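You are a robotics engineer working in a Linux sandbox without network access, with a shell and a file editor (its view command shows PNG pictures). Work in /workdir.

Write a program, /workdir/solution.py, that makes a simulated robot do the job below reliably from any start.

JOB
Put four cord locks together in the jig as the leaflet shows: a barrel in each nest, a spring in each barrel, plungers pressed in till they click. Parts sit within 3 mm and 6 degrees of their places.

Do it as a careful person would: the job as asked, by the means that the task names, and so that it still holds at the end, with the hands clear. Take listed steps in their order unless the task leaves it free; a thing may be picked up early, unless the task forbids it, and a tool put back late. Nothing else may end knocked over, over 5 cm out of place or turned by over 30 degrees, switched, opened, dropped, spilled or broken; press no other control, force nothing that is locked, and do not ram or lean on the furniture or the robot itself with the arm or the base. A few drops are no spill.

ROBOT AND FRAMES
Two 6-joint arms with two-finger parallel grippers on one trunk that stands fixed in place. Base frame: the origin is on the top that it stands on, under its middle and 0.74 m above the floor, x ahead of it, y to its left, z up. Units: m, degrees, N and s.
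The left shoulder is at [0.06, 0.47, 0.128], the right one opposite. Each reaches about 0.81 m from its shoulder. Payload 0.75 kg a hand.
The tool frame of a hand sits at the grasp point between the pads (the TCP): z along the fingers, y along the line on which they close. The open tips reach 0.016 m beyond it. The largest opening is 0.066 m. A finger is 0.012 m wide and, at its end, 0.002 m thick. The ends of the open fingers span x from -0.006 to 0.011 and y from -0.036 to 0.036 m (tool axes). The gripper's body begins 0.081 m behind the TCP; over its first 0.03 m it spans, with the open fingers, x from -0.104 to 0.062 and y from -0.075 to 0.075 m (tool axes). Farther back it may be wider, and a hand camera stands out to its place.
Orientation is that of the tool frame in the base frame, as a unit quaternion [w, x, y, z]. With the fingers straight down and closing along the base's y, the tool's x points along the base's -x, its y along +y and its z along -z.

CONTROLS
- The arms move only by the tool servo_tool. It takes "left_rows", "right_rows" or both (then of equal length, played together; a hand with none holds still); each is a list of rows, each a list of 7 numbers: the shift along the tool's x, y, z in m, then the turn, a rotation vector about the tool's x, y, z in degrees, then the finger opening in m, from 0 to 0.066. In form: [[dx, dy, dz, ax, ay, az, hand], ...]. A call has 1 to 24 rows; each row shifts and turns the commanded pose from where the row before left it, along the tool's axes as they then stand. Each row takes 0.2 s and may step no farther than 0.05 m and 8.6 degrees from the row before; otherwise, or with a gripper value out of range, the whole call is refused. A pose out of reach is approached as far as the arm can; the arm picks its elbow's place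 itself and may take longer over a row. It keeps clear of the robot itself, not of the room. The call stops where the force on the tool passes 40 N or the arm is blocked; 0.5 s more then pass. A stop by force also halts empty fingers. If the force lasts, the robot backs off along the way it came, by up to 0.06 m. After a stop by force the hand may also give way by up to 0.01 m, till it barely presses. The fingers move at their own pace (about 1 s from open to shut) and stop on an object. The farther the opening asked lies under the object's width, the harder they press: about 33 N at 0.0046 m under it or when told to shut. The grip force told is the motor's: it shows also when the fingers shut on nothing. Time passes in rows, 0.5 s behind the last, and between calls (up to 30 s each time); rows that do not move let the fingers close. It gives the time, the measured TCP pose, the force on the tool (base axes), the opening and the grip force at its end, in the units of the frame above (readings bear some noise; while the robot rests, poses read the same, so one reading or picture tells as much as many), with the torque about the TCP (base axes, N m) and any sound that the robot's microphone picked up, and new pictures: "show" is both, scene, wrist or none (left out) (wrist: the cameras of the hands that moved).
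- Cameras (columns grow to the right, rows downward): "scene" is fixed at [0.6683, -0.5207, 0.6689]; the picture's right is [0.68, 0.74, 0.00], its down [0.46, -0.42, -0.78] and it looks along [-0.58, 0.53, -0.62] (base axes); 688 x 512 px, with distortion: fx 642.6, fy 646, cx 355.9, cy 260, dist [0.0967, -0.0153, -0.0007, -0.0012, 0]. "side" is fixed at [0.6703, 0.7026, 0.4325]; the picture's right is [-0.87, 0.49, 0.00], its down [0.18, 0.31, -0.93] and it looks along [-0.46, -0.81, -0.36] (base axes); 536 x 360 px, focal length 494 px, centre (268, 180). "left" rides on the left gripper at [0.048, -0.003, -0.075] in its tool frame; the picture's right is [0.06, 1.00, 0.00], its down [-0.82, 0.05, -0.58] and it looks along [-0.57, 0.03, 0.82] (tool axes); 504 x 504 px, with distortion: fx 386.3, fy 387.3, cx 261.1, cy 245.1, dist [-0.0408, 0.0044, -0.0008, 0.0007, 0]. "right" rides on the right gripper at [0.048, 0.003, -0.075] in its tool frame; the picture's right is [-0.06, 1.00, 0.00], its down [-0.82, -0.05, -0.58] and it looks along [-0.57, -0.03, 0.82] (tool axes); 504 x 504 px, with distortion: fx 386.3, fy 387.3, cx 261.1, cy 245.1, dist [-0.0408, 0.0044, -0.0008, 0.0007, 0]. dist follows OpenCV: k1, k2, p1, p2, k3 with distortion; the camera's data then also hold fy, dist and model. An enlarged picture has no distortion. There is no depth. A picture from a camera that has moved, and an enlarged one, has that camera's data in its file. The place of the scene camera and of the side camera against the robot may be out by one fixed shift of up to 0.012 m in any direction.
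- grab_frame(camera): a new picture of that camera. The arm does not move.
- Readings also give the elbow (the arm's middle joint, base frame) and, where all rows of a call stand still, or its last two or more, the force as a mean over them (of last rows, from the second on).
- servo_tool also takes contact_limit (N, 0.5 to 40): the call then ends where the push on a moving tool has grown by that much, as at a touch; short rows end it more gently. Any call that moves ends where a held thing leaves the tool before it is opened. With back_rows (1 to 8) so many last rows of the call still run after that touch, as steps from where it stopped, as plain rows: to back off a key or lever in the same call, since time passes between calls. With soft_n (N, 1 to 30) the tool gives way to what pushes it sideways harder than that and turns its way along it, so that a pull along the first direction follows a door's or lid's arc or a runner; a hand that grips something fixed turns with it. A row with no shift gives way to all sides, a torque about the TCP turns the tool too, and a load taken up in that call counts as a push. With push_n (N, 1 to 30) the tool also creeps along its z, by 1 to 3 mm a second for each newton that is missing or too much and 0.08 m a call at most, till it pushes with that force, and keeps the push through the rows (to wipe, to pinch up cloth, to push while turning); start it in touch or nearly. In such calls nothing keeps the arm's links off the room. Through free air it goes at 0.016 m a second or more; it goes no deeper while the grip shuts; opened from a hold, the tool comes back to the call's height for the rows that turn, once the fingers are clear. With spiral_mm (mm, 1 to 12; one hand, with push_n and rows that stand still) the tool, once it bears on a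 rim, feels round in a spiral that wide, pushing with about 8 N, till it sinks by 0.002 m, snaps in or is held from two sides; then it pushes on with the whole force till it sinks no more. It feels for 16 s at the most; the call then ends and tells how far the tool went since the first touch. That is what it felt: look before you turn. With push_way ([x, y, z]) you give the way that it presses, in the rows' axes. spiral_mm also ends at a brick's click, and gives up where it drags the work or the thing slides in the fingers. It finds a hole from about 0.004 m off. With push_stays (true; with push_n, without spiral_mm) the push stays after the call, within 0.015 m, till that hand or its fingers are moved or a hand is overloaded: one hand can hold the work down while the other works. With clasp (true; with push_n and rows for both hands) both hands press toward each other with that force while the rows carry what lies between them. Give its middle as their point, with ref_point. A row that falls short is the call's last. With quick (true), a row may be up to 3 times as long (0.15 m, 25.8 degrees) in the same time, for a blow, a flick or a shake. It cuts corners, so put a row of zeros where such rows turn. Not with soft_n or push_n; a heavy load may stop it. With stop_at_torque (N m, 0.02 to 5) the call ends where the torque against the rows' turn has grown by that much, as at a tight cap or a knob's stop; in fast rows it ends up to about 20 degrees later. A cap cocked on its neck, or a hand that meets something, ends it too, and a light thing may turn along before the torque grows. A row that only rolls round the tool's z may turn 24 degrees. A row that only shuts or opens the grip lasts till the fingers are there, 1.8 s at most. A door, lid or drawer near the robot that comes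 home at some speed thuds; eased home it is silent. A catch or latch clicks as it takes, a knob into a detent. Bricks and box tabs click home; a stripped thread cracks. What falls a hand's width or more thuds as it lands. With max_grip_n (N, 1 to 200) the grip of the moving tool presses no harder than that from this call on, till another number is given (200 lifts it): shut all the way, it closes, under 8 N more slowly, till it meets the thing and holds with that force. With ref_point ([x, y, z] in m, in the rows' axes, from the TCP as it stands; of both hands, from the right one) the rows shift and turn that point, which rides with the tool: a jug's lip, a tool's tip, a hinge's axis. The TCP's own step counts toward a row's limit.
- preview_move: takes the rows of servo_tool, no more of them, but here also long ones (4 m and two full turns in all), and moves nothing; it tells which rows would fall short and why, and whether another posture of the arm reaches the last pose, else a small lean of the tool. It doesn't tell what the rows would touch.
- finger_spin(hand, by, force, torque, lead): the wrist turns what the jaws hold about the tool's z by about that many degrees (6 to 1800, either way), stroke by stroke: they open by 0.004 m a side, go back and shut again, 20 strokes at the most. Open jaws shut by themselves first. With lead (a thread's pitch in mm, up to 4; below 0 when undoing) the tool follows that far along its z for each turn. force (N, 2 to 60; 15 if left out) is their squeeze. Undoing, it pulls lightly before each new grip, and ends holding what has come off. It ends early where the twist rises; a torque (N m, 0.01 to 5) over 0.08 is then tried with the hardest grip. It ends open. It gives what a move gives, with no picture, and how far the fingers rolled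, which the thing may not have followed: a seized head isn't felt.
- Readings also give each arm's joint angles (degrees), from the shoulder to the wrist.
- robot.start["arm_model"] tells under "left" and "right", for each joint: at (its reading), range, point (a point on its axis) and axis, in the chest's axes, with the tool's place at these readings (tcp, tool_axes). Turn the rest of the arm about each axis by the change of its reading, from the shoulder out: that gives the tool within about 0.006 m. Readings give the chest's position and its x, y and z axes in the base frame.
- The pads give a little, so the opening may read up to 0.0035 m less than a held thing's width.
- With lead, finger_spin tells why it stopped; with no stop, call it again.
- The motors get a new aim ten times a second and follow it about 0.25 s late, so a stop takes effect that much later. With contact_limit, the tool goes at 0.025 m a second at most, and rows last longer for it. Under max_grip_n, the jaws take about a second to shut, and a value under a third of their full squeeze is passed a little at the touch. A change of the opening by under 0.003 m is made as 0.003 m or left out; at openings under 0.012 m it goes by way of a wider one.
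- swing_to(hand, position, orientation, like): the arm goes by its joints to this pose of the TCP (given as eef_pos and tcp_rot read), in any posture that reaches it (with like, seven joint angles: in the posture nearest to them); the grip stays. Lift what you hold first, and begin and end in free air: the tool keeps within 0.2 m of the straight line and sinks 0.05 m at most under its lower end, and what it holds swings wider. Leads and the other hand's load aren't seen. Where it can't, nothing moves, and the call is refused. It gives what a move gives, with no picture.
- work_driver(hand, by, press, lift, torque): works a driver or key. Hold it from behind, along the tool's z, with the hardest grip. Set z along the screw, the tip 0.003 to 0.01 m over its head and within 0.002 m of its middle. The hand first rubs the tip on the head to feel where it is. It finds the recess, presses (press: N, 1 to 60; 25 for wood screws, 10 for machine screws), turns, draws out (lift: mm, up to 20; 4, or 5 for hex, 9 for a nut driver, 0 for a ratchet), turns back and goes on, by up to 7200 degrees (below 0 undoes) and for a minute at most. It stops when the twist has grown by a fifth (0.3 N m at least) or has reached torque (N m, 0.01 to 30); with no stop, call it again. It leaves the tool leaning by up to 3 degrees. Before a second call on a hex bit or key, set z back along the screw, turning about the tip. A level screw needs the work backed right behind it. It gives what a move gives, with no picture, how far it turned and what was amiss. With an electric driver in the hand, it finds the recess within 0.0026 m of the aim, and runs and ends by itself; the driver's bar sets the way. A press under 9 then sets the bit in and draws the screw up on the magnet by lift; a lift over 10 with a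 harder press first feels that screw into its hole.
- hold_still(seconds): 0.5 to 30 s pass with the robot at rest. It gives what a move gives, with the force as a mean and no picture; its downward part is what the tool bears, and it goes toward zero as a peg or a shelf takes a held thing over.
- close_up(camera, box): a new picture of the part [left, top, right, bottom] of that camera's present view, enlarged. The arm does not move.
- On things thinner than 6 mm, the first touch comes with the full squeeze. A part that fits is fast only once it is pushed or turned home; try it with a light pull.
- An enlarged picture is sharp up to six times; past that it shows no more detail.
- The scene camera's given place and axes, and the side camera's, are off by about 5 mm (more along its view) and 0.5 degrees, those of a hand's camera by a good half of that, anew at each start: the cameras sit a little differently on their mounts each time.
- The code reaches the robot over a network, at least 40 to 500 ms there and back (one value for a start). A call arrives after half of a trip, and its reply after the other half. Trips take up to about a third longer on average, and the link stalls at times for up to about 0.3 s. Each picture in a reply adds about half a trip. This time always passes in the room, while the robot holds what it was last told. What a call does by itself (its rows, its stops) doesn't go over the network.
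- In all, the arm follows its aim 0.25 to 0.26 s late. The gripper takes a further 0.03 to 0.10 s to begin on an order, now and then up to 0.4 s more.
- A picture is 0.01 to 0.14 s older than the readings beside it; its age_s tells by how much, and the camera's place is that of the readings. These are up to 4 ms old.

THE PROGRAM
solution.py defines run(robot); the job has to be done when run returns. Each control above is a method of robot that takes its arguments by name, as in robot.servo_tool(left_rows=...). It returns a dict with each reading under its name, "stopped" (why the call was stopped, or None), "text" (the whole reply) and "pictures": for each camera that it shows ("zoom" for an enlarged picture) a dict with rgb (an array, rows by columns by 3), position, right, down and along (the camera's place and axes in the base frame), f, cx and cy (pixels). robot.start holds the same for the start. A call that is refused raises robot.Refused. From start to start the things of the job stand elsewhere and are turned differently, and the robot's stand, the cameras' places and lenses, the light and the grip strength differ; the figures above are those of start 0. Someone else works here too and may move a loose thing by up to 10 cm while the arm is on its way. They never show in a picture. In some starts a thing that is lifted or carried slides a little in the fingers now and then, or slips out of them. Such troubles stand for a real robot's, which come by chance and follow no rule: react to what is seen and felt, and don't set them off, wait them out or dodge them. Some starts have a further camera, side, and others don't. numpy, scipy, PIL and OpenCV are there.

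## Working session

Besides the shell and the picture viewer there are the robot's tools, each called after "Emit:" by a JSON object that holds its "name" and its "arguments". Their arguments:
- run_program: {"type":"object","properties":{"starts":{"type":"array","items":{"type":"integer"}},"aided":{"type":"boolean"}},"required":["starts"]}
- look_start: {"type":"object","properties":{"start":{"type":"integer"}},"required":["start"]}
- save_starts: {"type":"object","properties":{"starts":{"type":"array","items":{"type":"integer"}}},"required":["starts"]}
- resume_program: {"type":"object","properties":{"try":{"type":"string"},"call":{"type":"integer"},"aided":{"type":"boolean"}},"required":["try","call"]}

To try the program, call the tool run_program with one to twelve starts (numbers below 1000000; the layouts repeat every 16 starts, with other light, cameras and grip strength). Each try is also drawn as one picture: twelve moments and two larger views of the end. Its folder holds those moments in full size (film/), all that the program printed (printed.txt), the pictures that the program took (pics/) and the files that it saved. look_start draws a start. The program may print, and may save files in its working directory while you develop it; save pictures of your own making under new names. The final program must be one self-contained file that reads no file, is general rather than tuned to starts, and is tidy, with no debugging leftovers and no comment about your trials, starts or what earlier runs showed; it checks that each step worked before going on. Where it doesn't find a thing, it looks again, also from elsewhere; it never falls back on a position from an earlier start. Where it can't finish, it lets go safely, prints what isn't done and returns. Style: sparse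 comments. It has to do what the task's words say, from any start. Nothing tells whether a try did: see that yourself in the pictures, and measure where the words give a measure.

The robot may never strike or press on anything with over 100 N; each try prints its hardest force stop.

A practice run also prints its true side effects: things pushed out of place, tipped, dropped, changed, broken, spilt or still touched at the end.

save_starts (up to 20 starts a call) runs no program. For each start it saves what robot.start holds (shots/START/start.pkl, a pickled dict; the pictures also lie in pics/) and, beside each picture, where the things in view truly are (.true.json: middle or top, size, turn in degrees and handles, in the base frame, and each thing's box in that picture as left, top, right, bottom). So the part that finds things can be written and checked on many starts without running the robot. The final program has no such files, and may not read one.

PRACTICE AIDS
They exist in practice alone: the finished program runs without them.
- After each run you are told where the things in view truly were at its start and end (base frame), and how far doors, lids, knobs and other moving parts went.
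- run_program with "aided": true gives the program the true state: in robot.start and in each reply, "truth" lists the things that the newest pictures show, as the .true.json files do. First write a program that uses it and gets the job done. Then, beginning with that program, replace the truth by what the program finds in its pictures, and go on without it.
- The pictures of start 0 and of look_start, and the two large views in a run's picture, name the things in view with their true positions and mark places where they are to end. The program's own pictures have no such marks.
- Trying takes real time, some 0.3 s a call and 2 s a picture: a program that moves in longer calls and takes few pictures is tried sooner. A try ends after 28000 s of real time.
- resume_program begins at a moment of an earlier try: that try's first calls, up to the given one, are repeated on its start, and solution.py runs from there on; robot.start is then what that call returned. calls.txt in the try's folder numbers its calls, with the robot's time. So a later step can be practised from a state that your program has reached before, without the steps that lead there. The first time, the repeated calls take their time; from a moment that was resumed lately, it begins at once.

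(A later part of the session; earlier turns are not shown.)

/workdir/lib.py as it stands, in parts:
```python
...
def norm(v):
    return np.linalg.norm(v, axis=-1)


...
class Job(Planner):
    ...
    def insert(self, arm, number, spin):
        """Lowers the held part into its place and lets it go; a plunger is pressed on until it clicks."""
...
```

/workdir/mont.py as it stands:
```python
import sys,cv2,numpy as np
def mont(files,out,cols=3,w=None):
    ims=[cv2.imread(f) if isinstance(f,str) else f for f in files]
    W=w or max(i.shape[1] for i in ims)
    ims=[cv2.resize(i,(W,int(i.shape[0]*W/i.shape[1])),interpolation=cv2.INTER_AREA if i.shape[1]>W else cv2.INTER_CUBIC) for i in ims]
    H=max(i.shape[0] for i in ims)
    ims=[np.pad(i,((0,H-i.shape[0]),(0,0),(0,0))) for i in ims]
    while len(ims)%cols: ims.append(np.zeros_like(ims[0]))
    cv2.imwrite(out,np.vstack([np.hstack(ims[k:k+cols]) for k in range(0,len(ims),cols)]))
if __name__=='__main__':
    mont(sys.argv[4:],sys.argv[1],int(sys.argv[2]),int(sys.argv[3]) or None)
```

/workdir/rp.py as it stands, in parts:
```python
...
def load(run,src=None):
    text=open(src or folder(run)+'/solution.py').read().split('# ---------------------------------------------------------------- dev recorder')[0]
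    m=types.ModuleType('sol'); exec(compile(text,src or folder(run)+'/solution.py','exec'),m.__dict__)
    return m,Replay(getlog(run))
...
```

Emit:
{"name": "run_program", "arguments": {"starts": [56,57,58,59,60,61,62,63,66,68], "aided": false}}

```text
start 56: the program ran to its end; ended at 827 s after 657 calls; force stops 0; side effects: none; picture: runs/037_start56/film.png
truly, at the start (base frame, m): cord lock barrel middle [0.032, 0.321, 0.016], turned -99.0 degrees; steel spring middle [0.184, 0.283, 0.008], turned -55.0 degrees; cord lock barrel middle [-0.012, 0.21, 0.016], turned -88.0 degrees; steel spring middle [0.041, 0.164, 0.008], turned -73.0 degrees; cord lock barrel middle [0.134, 0.342, 0.016], turned -96.0 degrees; steel spring middle [0.184, 0.352, 0.008], turned -72.0 degrees; cord lock barrel middle [0.033, 0.117, 0.016], turned -51.0 degrees; steel spring middle [0.147, 0.283, 0.008], turned -55.0 degrees; cord lock plunger middle [0.063, -0.162, 0.014], turned -115.0 degrees; cord lock plunger middle [0.022, -0.23, 0.014], turned -77.0 degrees; cord lock plunger middle [0.112, -0.181, 0.014], turned -89.0 degrees; cord lock plunger middle [0.2, -0.129, 0.014], turned -62.0 degrees; shock cord reel middle [0.5, -0.43, 0.043], turned 30.0 degrees; shock cord reel middle [0.52, -0.31, 0.043], turned 154.0 degrees; leaflet middle [0.385, 0.064, 0.133], turned -83.0 degrees
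truly, at the end (base frame, m): cord lock barrel middle [0.124, -0.044, 0.026], turned 90.0 degrees; steel spring middle [0.124, 0.012, 0.021], turned 45.0 degrees; cord lock barrel middle [0.124, 0.068, 0.026], turned -90.0 degrees; steel spring middle [0.124, -0.043, 0.021], turned -70.0 degrees; cord lock barrel middle [0.124, 0.012, 0.026], turned 90.0 degrees; steel spring middle [0.124, 0.123, 0.021], turned 17.0 degrees; cord lock barrel middle [0.124, 0.124, 0.026], turned -90.0 degrees; steel spring middle [0.124, 0.068, 0.021], turned 133.0 degrees; cord lock plunger middle [0.124, 0.068, 0.043], turned -91.0 degrees; cord lock plunger middle [0.124, -0.044, 0.043], turned -90.0 degrees; cord lock plunger middle [0.124, 0.012, 0.043], turned -89.0 degrees; cord lock plunger middle [0.124, 0.124, 0.043], turned -90.0 degrees; shock cord reel middle [0.5, -0.43, 0.043], turned 30.0 degrees; shock cord reel middle [0.52, -0.31, 0.043], turned 154.0 degrees; leaflet middle [0.385, 0.064, 0.133], turned -83.0 degrees
All four cord locks are put together.

start 57: the program ran to its end; ended at 1103 s after 644 calls; force stops 0; side effects: none; picture: runs/037_start57/film.png
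truly, at the start (base frame, m): cord lock barrel middle [0.124, 0.342, 0.016], turned -75.0 degrees; steel spring middle [0.097, 0.279, 0.008], turned -114.0 degrees; cord lock barrel middle [-0.023, 0.133, 0.016], turned -82.0 degrees; steel spring middle [0.261, 0.195, 0.008], turned -126.0 degrees; cord lock barrel middle [-0.001, 0.204, 0.016], turned -69.0 degrees; steel spring middle [0.263, 0.303, 0.008], turned -53.0 degrees; steel spring middle [0.207, 0.105, 0.008], turned -77.0 degrees; cord lock plunger middle [0.193, -0.171, 0.014], turned -69.0 degrees; cord lock plunger middle [0.078, -0.235, 0.014], turned -114.0 degrees; cord lock plunger middle [0.022, -0.116, 0.014], turned -104.0 degrees; cord lock plunger middle [0.154, -0.266, 0.014], turned -63.0 degrees; shock cord reel middle [0.5, -0.43, 0.043], turned 30.0 degrees; shock cord reel middle [0.52, -0.31, 0.043], turned 154.0 degrees
truly, at the end (base frame, m): cord lock barrel middle [0.124, 0.068, 0.026], turned 90.0 degrees; steel spring middle [0.124, 0.123, 0.021], turned -51.0 degrees; cord lock barrel middle [0.124, 0.124, 0.026], turned -90.0 degrees; cord lock barrel middle [0.124, 0.012, 0.026], turned 90.0 degrees; steel spring middle [0.124, 0.068, 0.021], turned 45.0 degrees; cord lock barrel middle [0.124, -0.044, 0.026], turned -90.0 degrees; cord lock plunger middle [0.124, 0.124, 0.043], turned -90.0 degrees; cord lock plunger middle [0.124, -0.044, 0.043], turned -89.0 degrees; cord lock plunger middle [0.124, 0.068, 0.043], turned -90.0 degrees; cord lock plunger middle [0.124, 0.012, 0.043], turned 91.0 degrees; shock cord reel middle [0.5, -0.43, 0.043], turned 30.0 degrees; shock cord reel middle [0.52, -0.31, 0.043], turned 154.0 degrees
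All four cord locks are put together.

start 58: the program ran to its end; ended at 775 s after 591 calls; force stops 0; side effects: none; picture: runs/037_start58/film.png
truly, at the start (base frame, m): cord lock barrel middle [0.244, -0.269, 0.016], turned 59.0 degrees; steel spring middle [0.119, -0.215, 0.008], turned 62.0 degrees; cord lock barrel middle [0.274, -0.068, 0.016], turned 84.0 degrees; steel spring middle [0.139, -0.159, 0.008], turned 67.0 degrees; cord lock barrel middle [0.224, -0.176, 0.016], turned 108.0 degrees; steel spring middle [0.123, -0.287, 0.008], turned 56.0 degrees; cord lock barrel middle [0.172, -0.233, 0.016], turned 98.0 degrees; steel spring middle [0.055, -0.175, 0.008], turned 99.0 degrees; cord lock plunger middle [0.064, 0.144, 0.014], turned 94.0 degrees; cord lock plunger middle [0.069, 0.208, 0.014], turned 126.0 degrees; cord lock plunger middle [0.041, 0.091, 0.014], turned 115.0 degrees; cord lock plunger middle [0.227, 0.245, 0.014], turned 69.0 degrees
truly, at the end (base frame, m): cord lock barrel middle [0.126, -0.074, 0.026], turned 90.0 degrees; cord lock barrel middle [0.126, 0.038, 0.026], turned -90.0 degrees; cord lock barrel middle [0.126, 0.094, 0.026], turned 90.0 degrees; cord lock barrel middle [0.126, -0.018, 0.026], turned 90.0 degrees; cord lock plunger middle [0.126, -0.018, 0.043], turned -90.0 degrees; cord lock plunger middle [0.126, 0.038, 0.043], turned 91.0 degrees; cord lock plunger middle [0.126, 0.094, 0.043], turned 91.0 degrees; cord lock plunger middle [0.126, -0.074, 0.043], turned -90.0 degrees
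All four cord locks are put together.

start 59: the program ran to its end; ended at 790 s after 595 calls; force stops 0; side effects: none; picture: runs/037_start59/film.png
truly, at the start (base frame, m): cord lock barrel middle [0.268, -0.228, 0.016], turned 61.0 degrees; steel spring middle [0.065, -0.149, 0.008], turned 65.0 degrees; cord lock barrel middle [0.21, -0.094, 0.016], turned 120.0 degrees; steel spring middle [0.07, -0.191, 0.008], turned 64.0 degrees; cord lock barrel middle [0.147, -0.271, 0.016], turned 87.0 degrees; steel spring middle [-0.01, -0.144, 0.008], turned 66.0 degrees; cord lock barrel middle [0.045, -0.099, 0.016], turned 97.0 degrees; steel spring middle [-0.026, -0.071, 0.008], turned 107.0 degrees; cord lock plunger middle [0.061, 0.232, 0.014], turned 70.0 degrees; cord lock plunger middle [0.227, 0.159, 0.014], turned 117.0 degrees; cord lock plunger middle [-0.004, 0.131, 0.014], turned 71.0 degrees; cord lock plunger middle [0.226, 0.264, 0.014], turned 100.0 degrees
truly, at the end (base frame, m): cord lock barrel middle [0.126, -0.074, 0.026], turned -90.0 degrees; steel spring middle [0.126, 0.094, 0.021], turned 75.0 degrees; cord lock barrel middle [0.126, 0.094, 0.026], turned 90.0 degrees; steel spring middle [0.126, -0.018, 0.021], turned -101.0 degrees; cord lock barrel middle [0.126, -0.018, 0.026], turned -90.0 degrees; cord lock barrel middle [0.126, 0.038, 0.026], turned 90.0 degrees; cord lock plunger middle [0.126, 0.094, 0.043], turned 90.0 degrees; cord lock plunger middle [0.126, -0.074, 0.043], turned 90.0 degrees; cord lock plunger middle [0.126, -0.018, 0.043], turned 91.0 degrees; cord lock plunger middle [0.126, 0.038, 0.043], turned 90.0 degrees
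All four cord locks are put together.

start 60: the program ran to its end; ended at 781 s after 606 calls; force stops 0; side effects: none; picture: runs/037_start60/film.png
truly, at the start (base frame, m): cord lock barrel middle [-0.009, 0.332, 0.016], turned -104.0 degrees; steel spring middle [0.124, 0.221, 0.008], turned -96.0 degrees; cord lock barrel middle [-0.039, 0.239, 0.016], turned -55.0 degrees; steel spring middle [0.176, 0.229, 0.008], turned -113.0 degrees; cord lock barrel middle [0.105, 0.343, 0.016], turned -78.0 degrees; steel spring middle [0.142, 0.329, 0.008], turned -93.0 degrees; cord lock barrel middle [0.193, 0.168, 0.016], turned -71.0 degrees; steel spring middle [0.142, 0.253, 0.008], turned -96.0 degrees; cord lock plunger middle [-0.019, -0.162, 0.014], turned -63.0 degrees; cord lock plunger middle [0.213, -0.206, 0.014], turned -122.0 degrees; cord lock plunger middle [0.25, -0.125, 0.014], turned -100.0 degrees; cord lock plunger middle [0.038, -0.225, 0.014], turned -86.0 degrees; shock cord reel middle [0.5, -0.43, 0.043], turned 30.0 degrees; shock cord reel middle [0.52, -0.31, 0.043], turned 154.0 degrees; leaflet middle [0.378, 0.134, 0.133], turned -86.0 degrees
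truly, at the end (base frame, m): cord lock barrel middle [0.124, 0.068, 0.026], turned -90.0 degrees; cord lock barrel middle [0.124, 0.012, 0.026], turned 90.0 degrees; steel spring middle [0.124, 0.011, 0.021], turned -16.0 degrees; cord lock barrel middle [0.124, 0.124, 0.026], turned -90.0 degrees; steel spring middle [0.124, 0.123, 0.021], turned 78.0 degrees; cord lock barrel middle [0.124, -0.044, 0.026], turned 90.0 degrees; steel spring middle [0.123, 0.068, 0.021], turned 6.0 degrees; cord lock plunger middle [0.124, 0.068, 0.043], turned -90.0 degrees; cord lock plunger middle [0.124, 0.012, 0.043], turned -89.0 degrees; cord lock plunger middle [0.124, 0.124, 0.043], turned -91.0 degrees; cord lock plunger middle [0.124, -0.044, 0.043], turned -91.0 degrees; shock cord reel middle [0.5, -0.43, 0.043], turned 30.0 degrees; shock cord reel middle [0.52, -0.31, 0.043], turned 154.0 degrees; leaflet middle [0.378, 0.134, 0.133], turned -86.0 degrees
All four cord locks are put together.

start 61: the program ran to its end; ended at 967 s after 620 calls; force stops 0; side effects: none; picture: runs/037_start61/film.png
truly, at the start (base frame, m): cord lock barrel middle [0.284, -0.167, 0.016], turned 82.0 degrees; steel spring middle [-0.018, -0.203, 0.008], turned 123.0 degrees; cord lock barrel middle [0.206, -0.136, 0.016], turned 75.0 degrees; steel spring middle [0.159, -0.175, 0.008], turned 55.0 degrees; cord lock barrel middle [0.182, -0.263, 0.016], turned 99.0 degrees; steel spring middle [0.122, -0.286, 0.008], turned 114.0 degrees; cord lock barrel middle [0.228, -0.182, 0.016], turned 111.0 degrees; steel spring middle [0.034, -0.211, 0.008], turned 58.0 degrees; cord lock plunger middle [0.062, 0.15, 0.014], turned 106.0 degrees; cord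 lock plunger middle [0.172, 0.279, 0.014], turned 111.0 degrees; cord lock plunger middle [0.231, 0.133, 0.014], turned 74.0 degrees; cord lock plunger middle [0.191, 0.145, 0.014], turned 88.0 degrees
truly, at the end (base frame, m): cord lock barrel middle [0.126, -0.018, 0.026], turned -90.0 degrees; steel spring middle [0.127, 0.038, 0.021], turned -161.0 degrees; cord lock barrel middle [0.126, 0.038, 0.026], turned -90.0 degrees; cord lock barrel middle [0.126, -0.074, 0.026], turned 90.0 degrees; cord lock barrel middle [0.126, 0.094, 0.026], turned 90.0 degrees; steel spring middle [0.126, -0.018, 0.021], turned 150.0 degrees; cord lock plunger middle [0.126, 0.094, 0.043], turned -90.0 degrees; cord lock plunger middle [0.126, 0.038, 0.043], turned 90.0 degrees; cord lock plunger middle [0.126, -0.074, 0.043], turned 90.0 degrees; cord lock plunger middle [0.126, -0.018, 0.043], turned -89.0 degrees
All four cord locks are put together.

start 62: the program ran to its end; ended at 870 s after 654 calls; force stops 0; side effects: none; picture: runs/037_start62/film.png
truly, at the start (base frame, m): cord lock barrel middle [0.199, -0.107, 0.016], turned 91.0 degrees; steel spring middle [-0.02, -0.238, 0.008], turned 105.0 degrees; cord lock barrel middle [0.301, -0.146, 0.016], turned 110.0 degrees; steel spring middle [0.014, -0.109, 0.008], turned 91.0 degrees; cord lock barrel middle [0.138, -0.232, 0.016], turned 110.0 degrees; steel spring middle [0.055, -0.111, 0.008], turned 79.0 degrees; cord lock barrel middle [0.186, -0.199, 0.016], turned 61.0 degrees; steel spring middle [0.091, -0.251, 0.008], turned 85.0 degrees; cord lock plunger middle [0.052, 0.124, 0.014], turned 111.0 degrees; cord lock plunger middle [0.143, 0.314, 0.014], turned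 105.0 degrees; cord lock plunger middle [0.014, 0.079, 0.014], turned 111.0 degrees; cord lock plunger middle [0.21, 0.212, 0.014], turned 123.0 degrees
truly, at the end (base frame, m): cord lock barrel middle [0.126, 0.094, 0.026], turned 90.0 degrees; cord lock barrel middle [0.126, -0.018, 0.026], turned -90.0 degrees; cord lock barrel middle [0.126, -0.074, 0.026], turned -90.0 degrees; cord lock barrel middle [0.126, 0.038, 0.026], turned -90.0 degrees; cord lock plunger middle [0.126, -0.074, 0.043], turned 90.0 degrees; cord lock plunger middle [0.126, 0.094, 0.043], turned 90.0 degrees; cord lock plunger middle [0.126, 0.038, 0.043], turned 89.0 degrees; cord lock plunger middle [0.126, -0.018, 0.043], turned -89.0 degrees
All four cord locks are put together.

start 63: the program ran to its end; ended at 767 s after 612 calls; force stops 0; side effects: none; picture: runs/037_start63/film.png
truly, at the start (base frame, m): cord lock barrel middle [0.284, -0.261, 0.016], turned 104.0 degrees; steel spring middle [0.137, -0.277, 0.008], turned 125.0 degrees; cord lock barrel middle [0.207, -0.089, 0.016], turned 60.0 degrees; steel spring middle [0.097, -0.229, 0.008], turned 98.0 degrees; cord lock barrel middle [0.284, -0.184, 0.016], turned 47.0 degrees; steel spring middle [0.005, -0.285, 0.008], turned 60.0 degrees; cord lock barrel middle [0.257, -0.087, 0.016], turned 61.0 degrees; steel spring middle [-0.02, -0.206, 0.008], turned 92.0 degrees; cord lock plunger middle [0.046, 0.094, 0.014], turned 115.0 degrees; cord lock plunger middle [0.2, 0.293, 0.014], turned 121.0 degrees; cord lock plunger middle [0.191, 0.198, 0.014], turned 71.0 degrees; cord lock plunger middle [0.146, 0.19, 0.014], turned 100.0 degrees
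truly, at the end (base frame, m): cord lock barrel middle [0.126, -0.074, 0.026], turned 91.0 degrees; steel spring middle [0.125, -0.017, 0.021], turned 60.0 degrees; cord lock barrel middle [0.126, 0.094, 0.026], turned -90.0 degrees; steel spring middle [0.126, 0.038, 0.021], turned 172.0 degrees; cord lock barrel middle [0.126, 0.038, 0.026], turned 90.0 degrees; cord lock barrel middle [0.126, -0.018, 0.026], turned -90.0 degrees; steel spring middle [0.125, 0.093, 0.021], turned -104.0 degrees; cord lock plunger middle [0.126, -0.074, 0.043], turned 90.0 degrees; cord lock plunger middle [0.126, 0.094, 0.043], turned 92.0 degrees; cord lock plunger middle [0.126, -0.018, 0.043], turned -89.0 degrees; cord lock plunger middle [0.126, 0.038, 0.043], turned 91.0 degrees
All four cord locks are put together.

start 66: the program ran to its end; ended at 1040 s after 686 calls; force stops 0; side effects: none; picture: runs/037_start66/film.png
truly, at the start (base frame, m): cord lock barrel middle [-0.006, 0.318, 0.016], turned -109.0 degrees; steel spring middle [0.101, 0.315, 0.008], turned -78.0 degrees; cord lock barrel middle [-0.028, 0.149, 0.016], turned -60.0 degrees; steel spring middle [0.053, 0.137, 0.008], turned -58.0 degrees; cord lock barrel middle [0.043, 0.29, 0.016], turned -78.0 degrees; steel spring middle [0.195, 0.199, 0.008], turned -68.0 degrees; cord lock barrel middle [0.057, 0.23, 0.016], turned -106.0 degrees; steel spring middle [0.207, 0.294, 0.008], turned -87.0 degrees; cord lock plunger middle [-0.043, -0.066, 0.014], turned -126.0 degrees; cord lock plunger middle [0.05, -0.129, 0.014], turned -91.0 degrees; cord lock plunger middle [0.237, -0.164, 0.014], turned -71.0 degrees; cord lock plunger middle [0.163, -0.184, 0.014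], turned -82.0 degrees; shock cord reel middle [0.5, -0.43, 0.043], turned 30.0 degrees; shock cord reel middle [0.52, -0.31, 0.043], turned 154.0 degrees
truly, at the end (base frame, m): cord lock barrel middle [0.124, 0.124, 0.026], turned -90.0 degrees; cord lock barrel middle [0.124, -0.044, 0.026], turned -90.0 degrees; steel spring middle [0.124, -0.043, 0.021], turned 148.0 degrees; cord lock barrel middle [0.124, 0.068, 0.026], turned -90.0 degrees; steel spring middle [0.124, 0.012, 0.021], turned -23.0 degrees; cord lock barrel middle [0.124, 0.012, 0.026], turned -90.0 degrees; cord lock plunger middle [0.124, -0.044, 0.043], turned 90.0 degrees; cord lock plunger middle [0.124, 0.068, 0.043], turned -90.0 degrees; cord lock plunger middle [0.124, 0.124, 0.043], turned -91.0 degrees; cord lock plunger middle [0.124, 0.012, 0.043], turned -89.0 degrees; shock cord reel middle [0.5, -0.43, 0.043], turned 30.0 degrees; shock cord reel middle [0.52, -0.31, 0.043], turned 154.0 degrees
All four cord locks are put together.

start 68: the program ran to its end; ended at 954 s after 638 calls; force stops 0; side effects: none; picture: runs/037_start68/film.png
truly, at the start (base frame, m): cord lock barrel middle [0.04, 0.293, 0.016], turned -113.0 degrees; steel spring middle [0.024, 0.22, 0.008], turned -68.0 degrees; cord lock barrel middle [0.028, 0.159, 0.016], turned -64.0 degrees; steel spring middle [0.093, 0.269, 0.008], turned -64.0 degrees; cord lock barrel middle [0.087, 0.344, 0.016], turned -69.0 degrees; steel spring middle [0.192, 0.183, 0.008], turned -89.0 degrees; cord lock barrel middle [0.099, 0.221, 0.016], turned -58.0 degrees; steel spring middle [0.191, 0.096, 0.008], turned -99.0 degrees; cord lock plunger middle [0.203, -0.051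, 0.014], turned -124.0 degrees; cord lock plunger middle [0.046, -0.153, 0.014], turned -121.0 degrees; cord lock plunger middle [0.161, -0.149, 0.014], turned -122.0 degrees; cord lock plunger middle [0.032, -0.254, 0.014], turned -109.0 degrees; shock cord reel middle [0.5, -0.43, 0.043], turned 30.0 degrees; shock cord reel middle [0.52, -0.31, 0.043], turned 154.0 degrees; leaflet middle [0.417, 0.158, 0.133], turned -104.0 degrees
truly, at the end (base frame, m): cord lock barrel middle [0.124, 0.068, 0.026], turned -90.0 degrees; steel spring middle [0.123, 0.069, 0.021], turned 106.0 degrees; cord lock barrel middle [0.124, -0.044, 0.026], turned -90.0 degrees; cord lock barrel middle [0.124, 0.124, 0.026], turned -90.0 degrees; cord lock barrel middle [0.124, 0.012, 0.026], turned 90.0 degrees; cord lock plunger middle [0.124, 0.124, 0.043], turned -90.0 degrees; cord lock plunger middle [0.124, 0.012, 0.043], turned -90.0 degrees; cord lock plunger middle [0.124, 0.068, 0.043], turned -90.0 degrees; cord lock plunger middle [0.124, -0.044, 0.043], turned -90.0 degrees; shock cord reel middle [0.5, -0.43, 0.043], turned 30.0 degrees; shock cord reel middle [0.52, -0.31, 0.043], turned 154.0 degrees; leaflet middle [0.417, 0.158, 0.133], turned -104.0 degrees
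All four cord locks are put together.
```

```bash
cd /workdir; ./py tmp/springs.py 037; grep -v "lower\|centre" runs/036_start8/notes.txt | grep -B9 -A16 "did not go in" | cut -c1-100
```

```text
   jig left 12 0.6948 693 1
insert barrel left 1 -0.541 0.5 4.4548 8.3985 73.8365
   jig left 13 0.6304 876 2
   seated barrel 0.6848 172
fill barrel 2 [7.16]
grip barrel left 0.0198 0.024 24.9543 [-0.21 -0.01 -0.03 -0.02  0.09 -0.22]
   load 0.5468 0.6439 [ 0.55 -0.72 -1.67 -0.16  2.86  0.13]
   jig left 14 0.7339 401 2
insert barrel left 2 8.6051 0.5 13.3848 21.9103 110.3409
TROUBLE the barrel did not go in
   load 0.5594 0.5594 [-0.39 -0.01  1.24  0.03 -0.77 -0.19]
   jig left 15 0.7218 397 2
insert barrel left 2 3.9498 0.5 9.9644 22.5345 110.947
   jig left 16 0.7179 595 3
   seated barrel 0.7247 136
   jig left 17 0.6818 703 3
   seated barrel 0.7661 153
   jig left 18 0.7218 557 3
   seated barrel 0.6898 130
   jig left 19 0.7325 402 3
   seated barrel 0.673 142
GONE barrel 2
fill barrel 3 []
   jig left 20 0.6845 522 2
   jig left 21 0.7177 424 2
   jig left 22 0.6257 519 2
```

View /workdir/tmp/o.png

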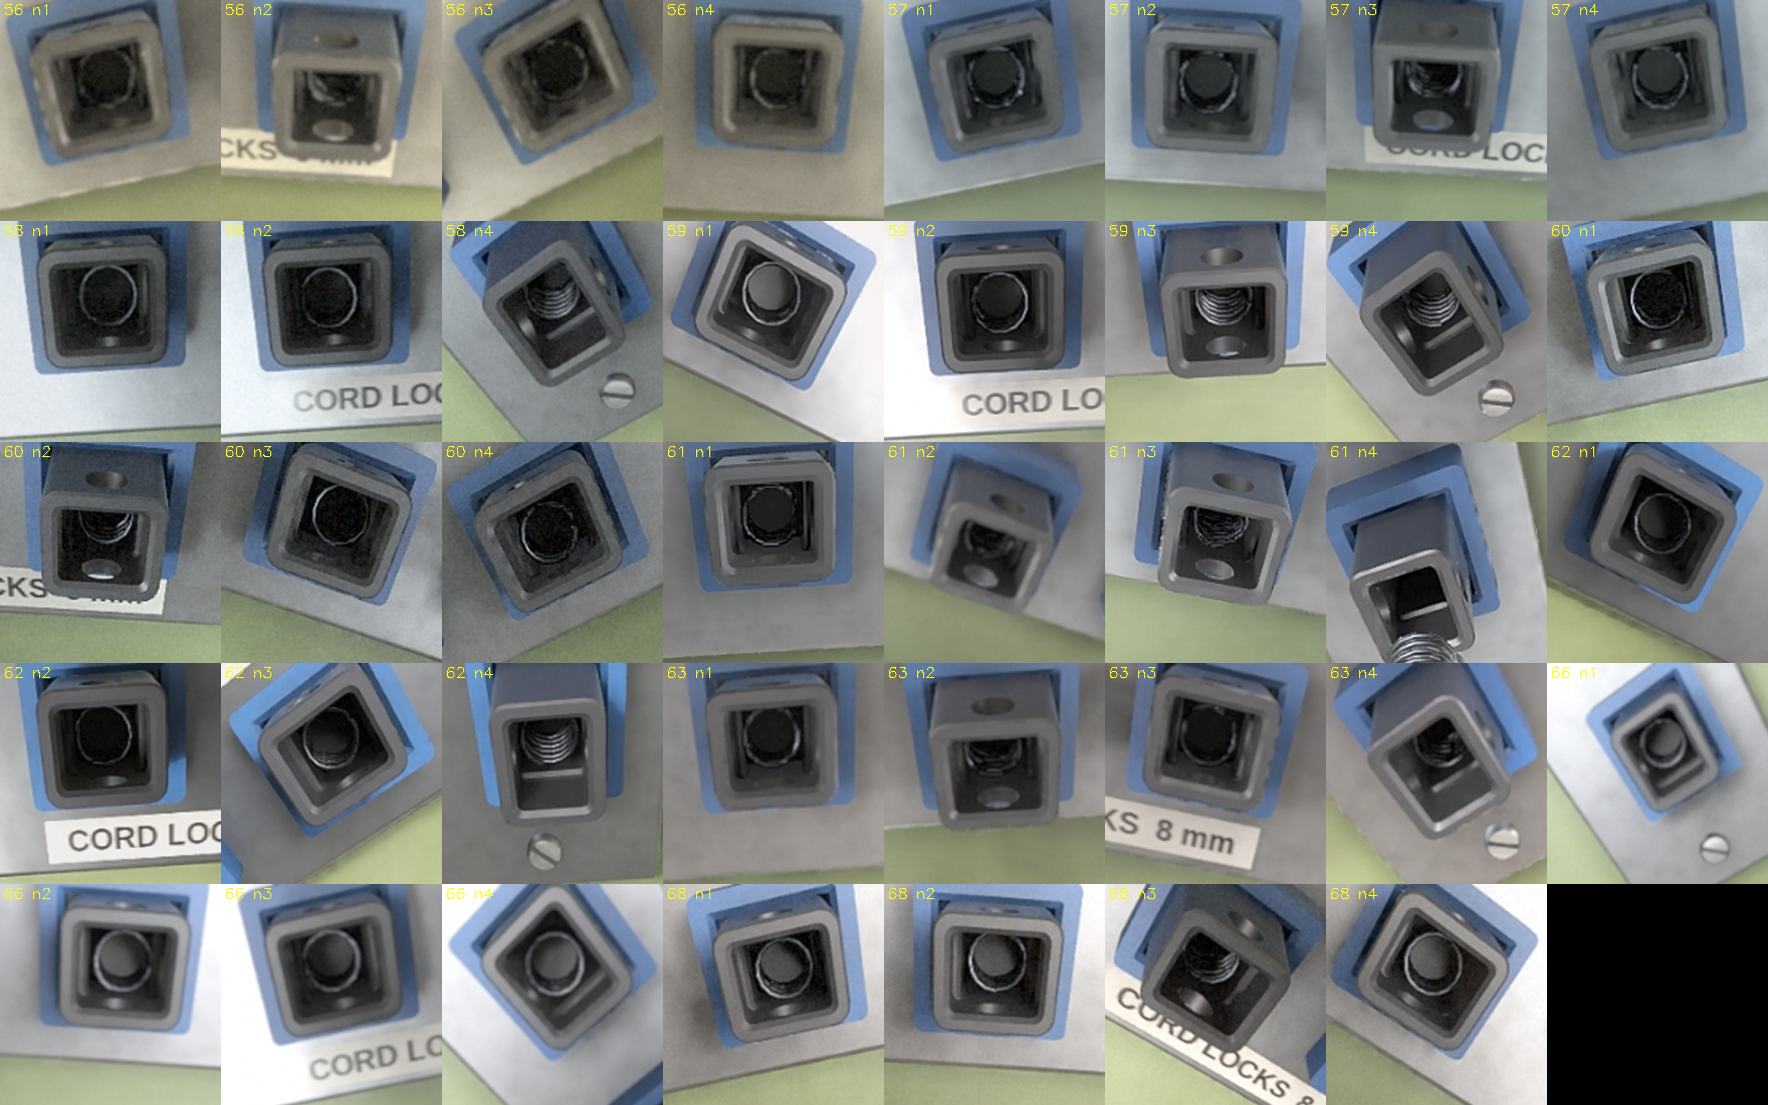

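```bash
cd /workdir && md5sum solution.py final_v037.py && cat tmp/springs.py && ls runs/037_start58 runs/037_start61 && ls runs/037_start58/pics | wc -l && cat runs/037_start58/printed.txt runs/037_start61/printed.txt
```

```text
023b496368b31662a8d9f1338f1342e6  solution.py
023b496368b31662a8d9f1338f1342e6  final_v037.py
import sys,glob,json,cv2,numpy as np
sys.path.insert(0,'/workdir')
from mont import mont
ims=[]
for run in sorted(glob.glob('/workdir/runs/%s_*'%sys.argv[1])):
    n=int(run.split('start')[1])%16
    B=n in (1,2,4,5,8,9,12)
    nests=[np.array([0.124 if B else 0.126,(-0.044 if B else -0.074)+0.056*k,0.03]) for k in range(4)]
    found={}
    for f in sorted(glob.glob(run+'/pics/*.json'),key=lambda f:int(f.split('/')[-1].split('_')[0])):
        if 'left' not in f and 'right' not in f: continue
        d=json.load(open(f))
        R=np.array([d['right'],d['down'],d['along']])
        for k,p in enumerate(nests):
            c=R@(p-np.array(d['position']))
            u=c[:2]/c[2]
            if 0.1<np.linalg.norm(c)<0.21 and abs(u[0])<0.14 and abs(u[1]+0.5)<0.16 and d['along'][2]<-0.5:
                found.setdefault(k,[]).append(f)
    0 and print(run[-7:],{k:[f.split('/')[-1][:-5] for f in v] for k,v in sorted(found.items())})
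    for k in range(4):
        def orange(f):
            im=cv2.imread(f[:-5]+'.png')[0:260,150:370].astype(float); return ((im[...,2]>1.35*im[...,1])&(im[...,2]>90)).mean()>0.004
        for f in [f for f in found.get(k,[]) if not orange(f)][-1:]:
            im=cv2.imread(f[:-5]+'.png')[0:150,186:336]
            im=cv2.resize((255*(im/255.)**0.7).astype(np.uint8),None,fx=1.47,fy=1.47,interpolation=cv2.INTER_CUBIC)
            cv2.putText(im,'%s n%d'%(run.split('start')[1],k+1),(3,14),0,0.5,(0,255,255),1); ims.append(im)
mont(ims,'/workdir/tmp/o.png',8,221)
runs/037_start58:
calls.txt
film
film.png
pics
printed.txt
solution.py

runs/037_start61:
calls.txt
film
film.png
pics
printed.txt
solution.py
136
All four cord locks are put together.
All four cord locks are put together.
```

```bash
cd /workdir && wc -l src/*
```

```text
  105 src/a_geom.py
  130 src/b_shape.py
  211 src/c_view.py
   36 src/d_kin.py
  269 src/e_arm.py
  120 src/f_room.py
  154 src/g_parts.py
  283 src/h_job.py
  504 src/i_work.py
 1812 total
```

```bash
cd /workdir && cat > tmp/nestviews.py <<'EOF'
import sys,glob,json,cv2,numpy as np
sys.path.insert(0,'/workdir')
from mont import mont
# all hand-camera views of one nest in a try, cropped round the nest
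ims=[]
for run,k in zip(sys.argv[1::2],map(int,sys.argv[2::2])):
    n=int(run.split('start')[1])%16
    B=n in (1,2,4,5,8,9,12)
    p=np.array([0.124 if B else 0.126,(-0.044 if B else -0.074)+0.056*(k-1),0.035])
    for f in sorted(glob.glob('/workdir/runs/%s/pics/*.json'%run),key=lambda f:int(f.split('/')[-1].split('_')[0])):
        if 'left' not in f and 'right' not in f: continue
        d=json.load(open(f))
        R=np.array([d['right'],d['down'],d['along']])
        c=R@(p-np.array(d['position']))
        if c[2]<0.05 or np.linalg.norm(c)>0.24: continue
        u=c[:2]/c[2]*d['f']+[d['cx'],d['cy']]
        if not (20<u[0]<484 and 10<u[1]<494): continue
        im=cv2.imread(f[:-5]+'.png')
        h=int(0.034*d['f']/c[2])
        im=cv2.copyMakeBorder(im,200,200,200,200,cv2.BORDER_CONSTANT)
        x,y=int(u[0])+200,int(u[1])+200
        im=cv2.resize(im[y-h:y+h,x-h:x+h],(190,190),interpolation=cv2.INTER_CUBIC)
        im=(255*(im/255.)**0.75).astype(np.uint8)
        cv2.putText(im,'%s n%d #%s'%(run.split('start')[1],k,f.split('/')[-1].split('_')[0]),(3,14),0,0.45,(0,255,255),1); ims.append(im)
print(len(ims))
mont(ims,'/workdir/tmp/o.png',8,190)
EOF
./py tmp/nestviews.py 037_start58 3 037_start61 4
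```

```text
47
```

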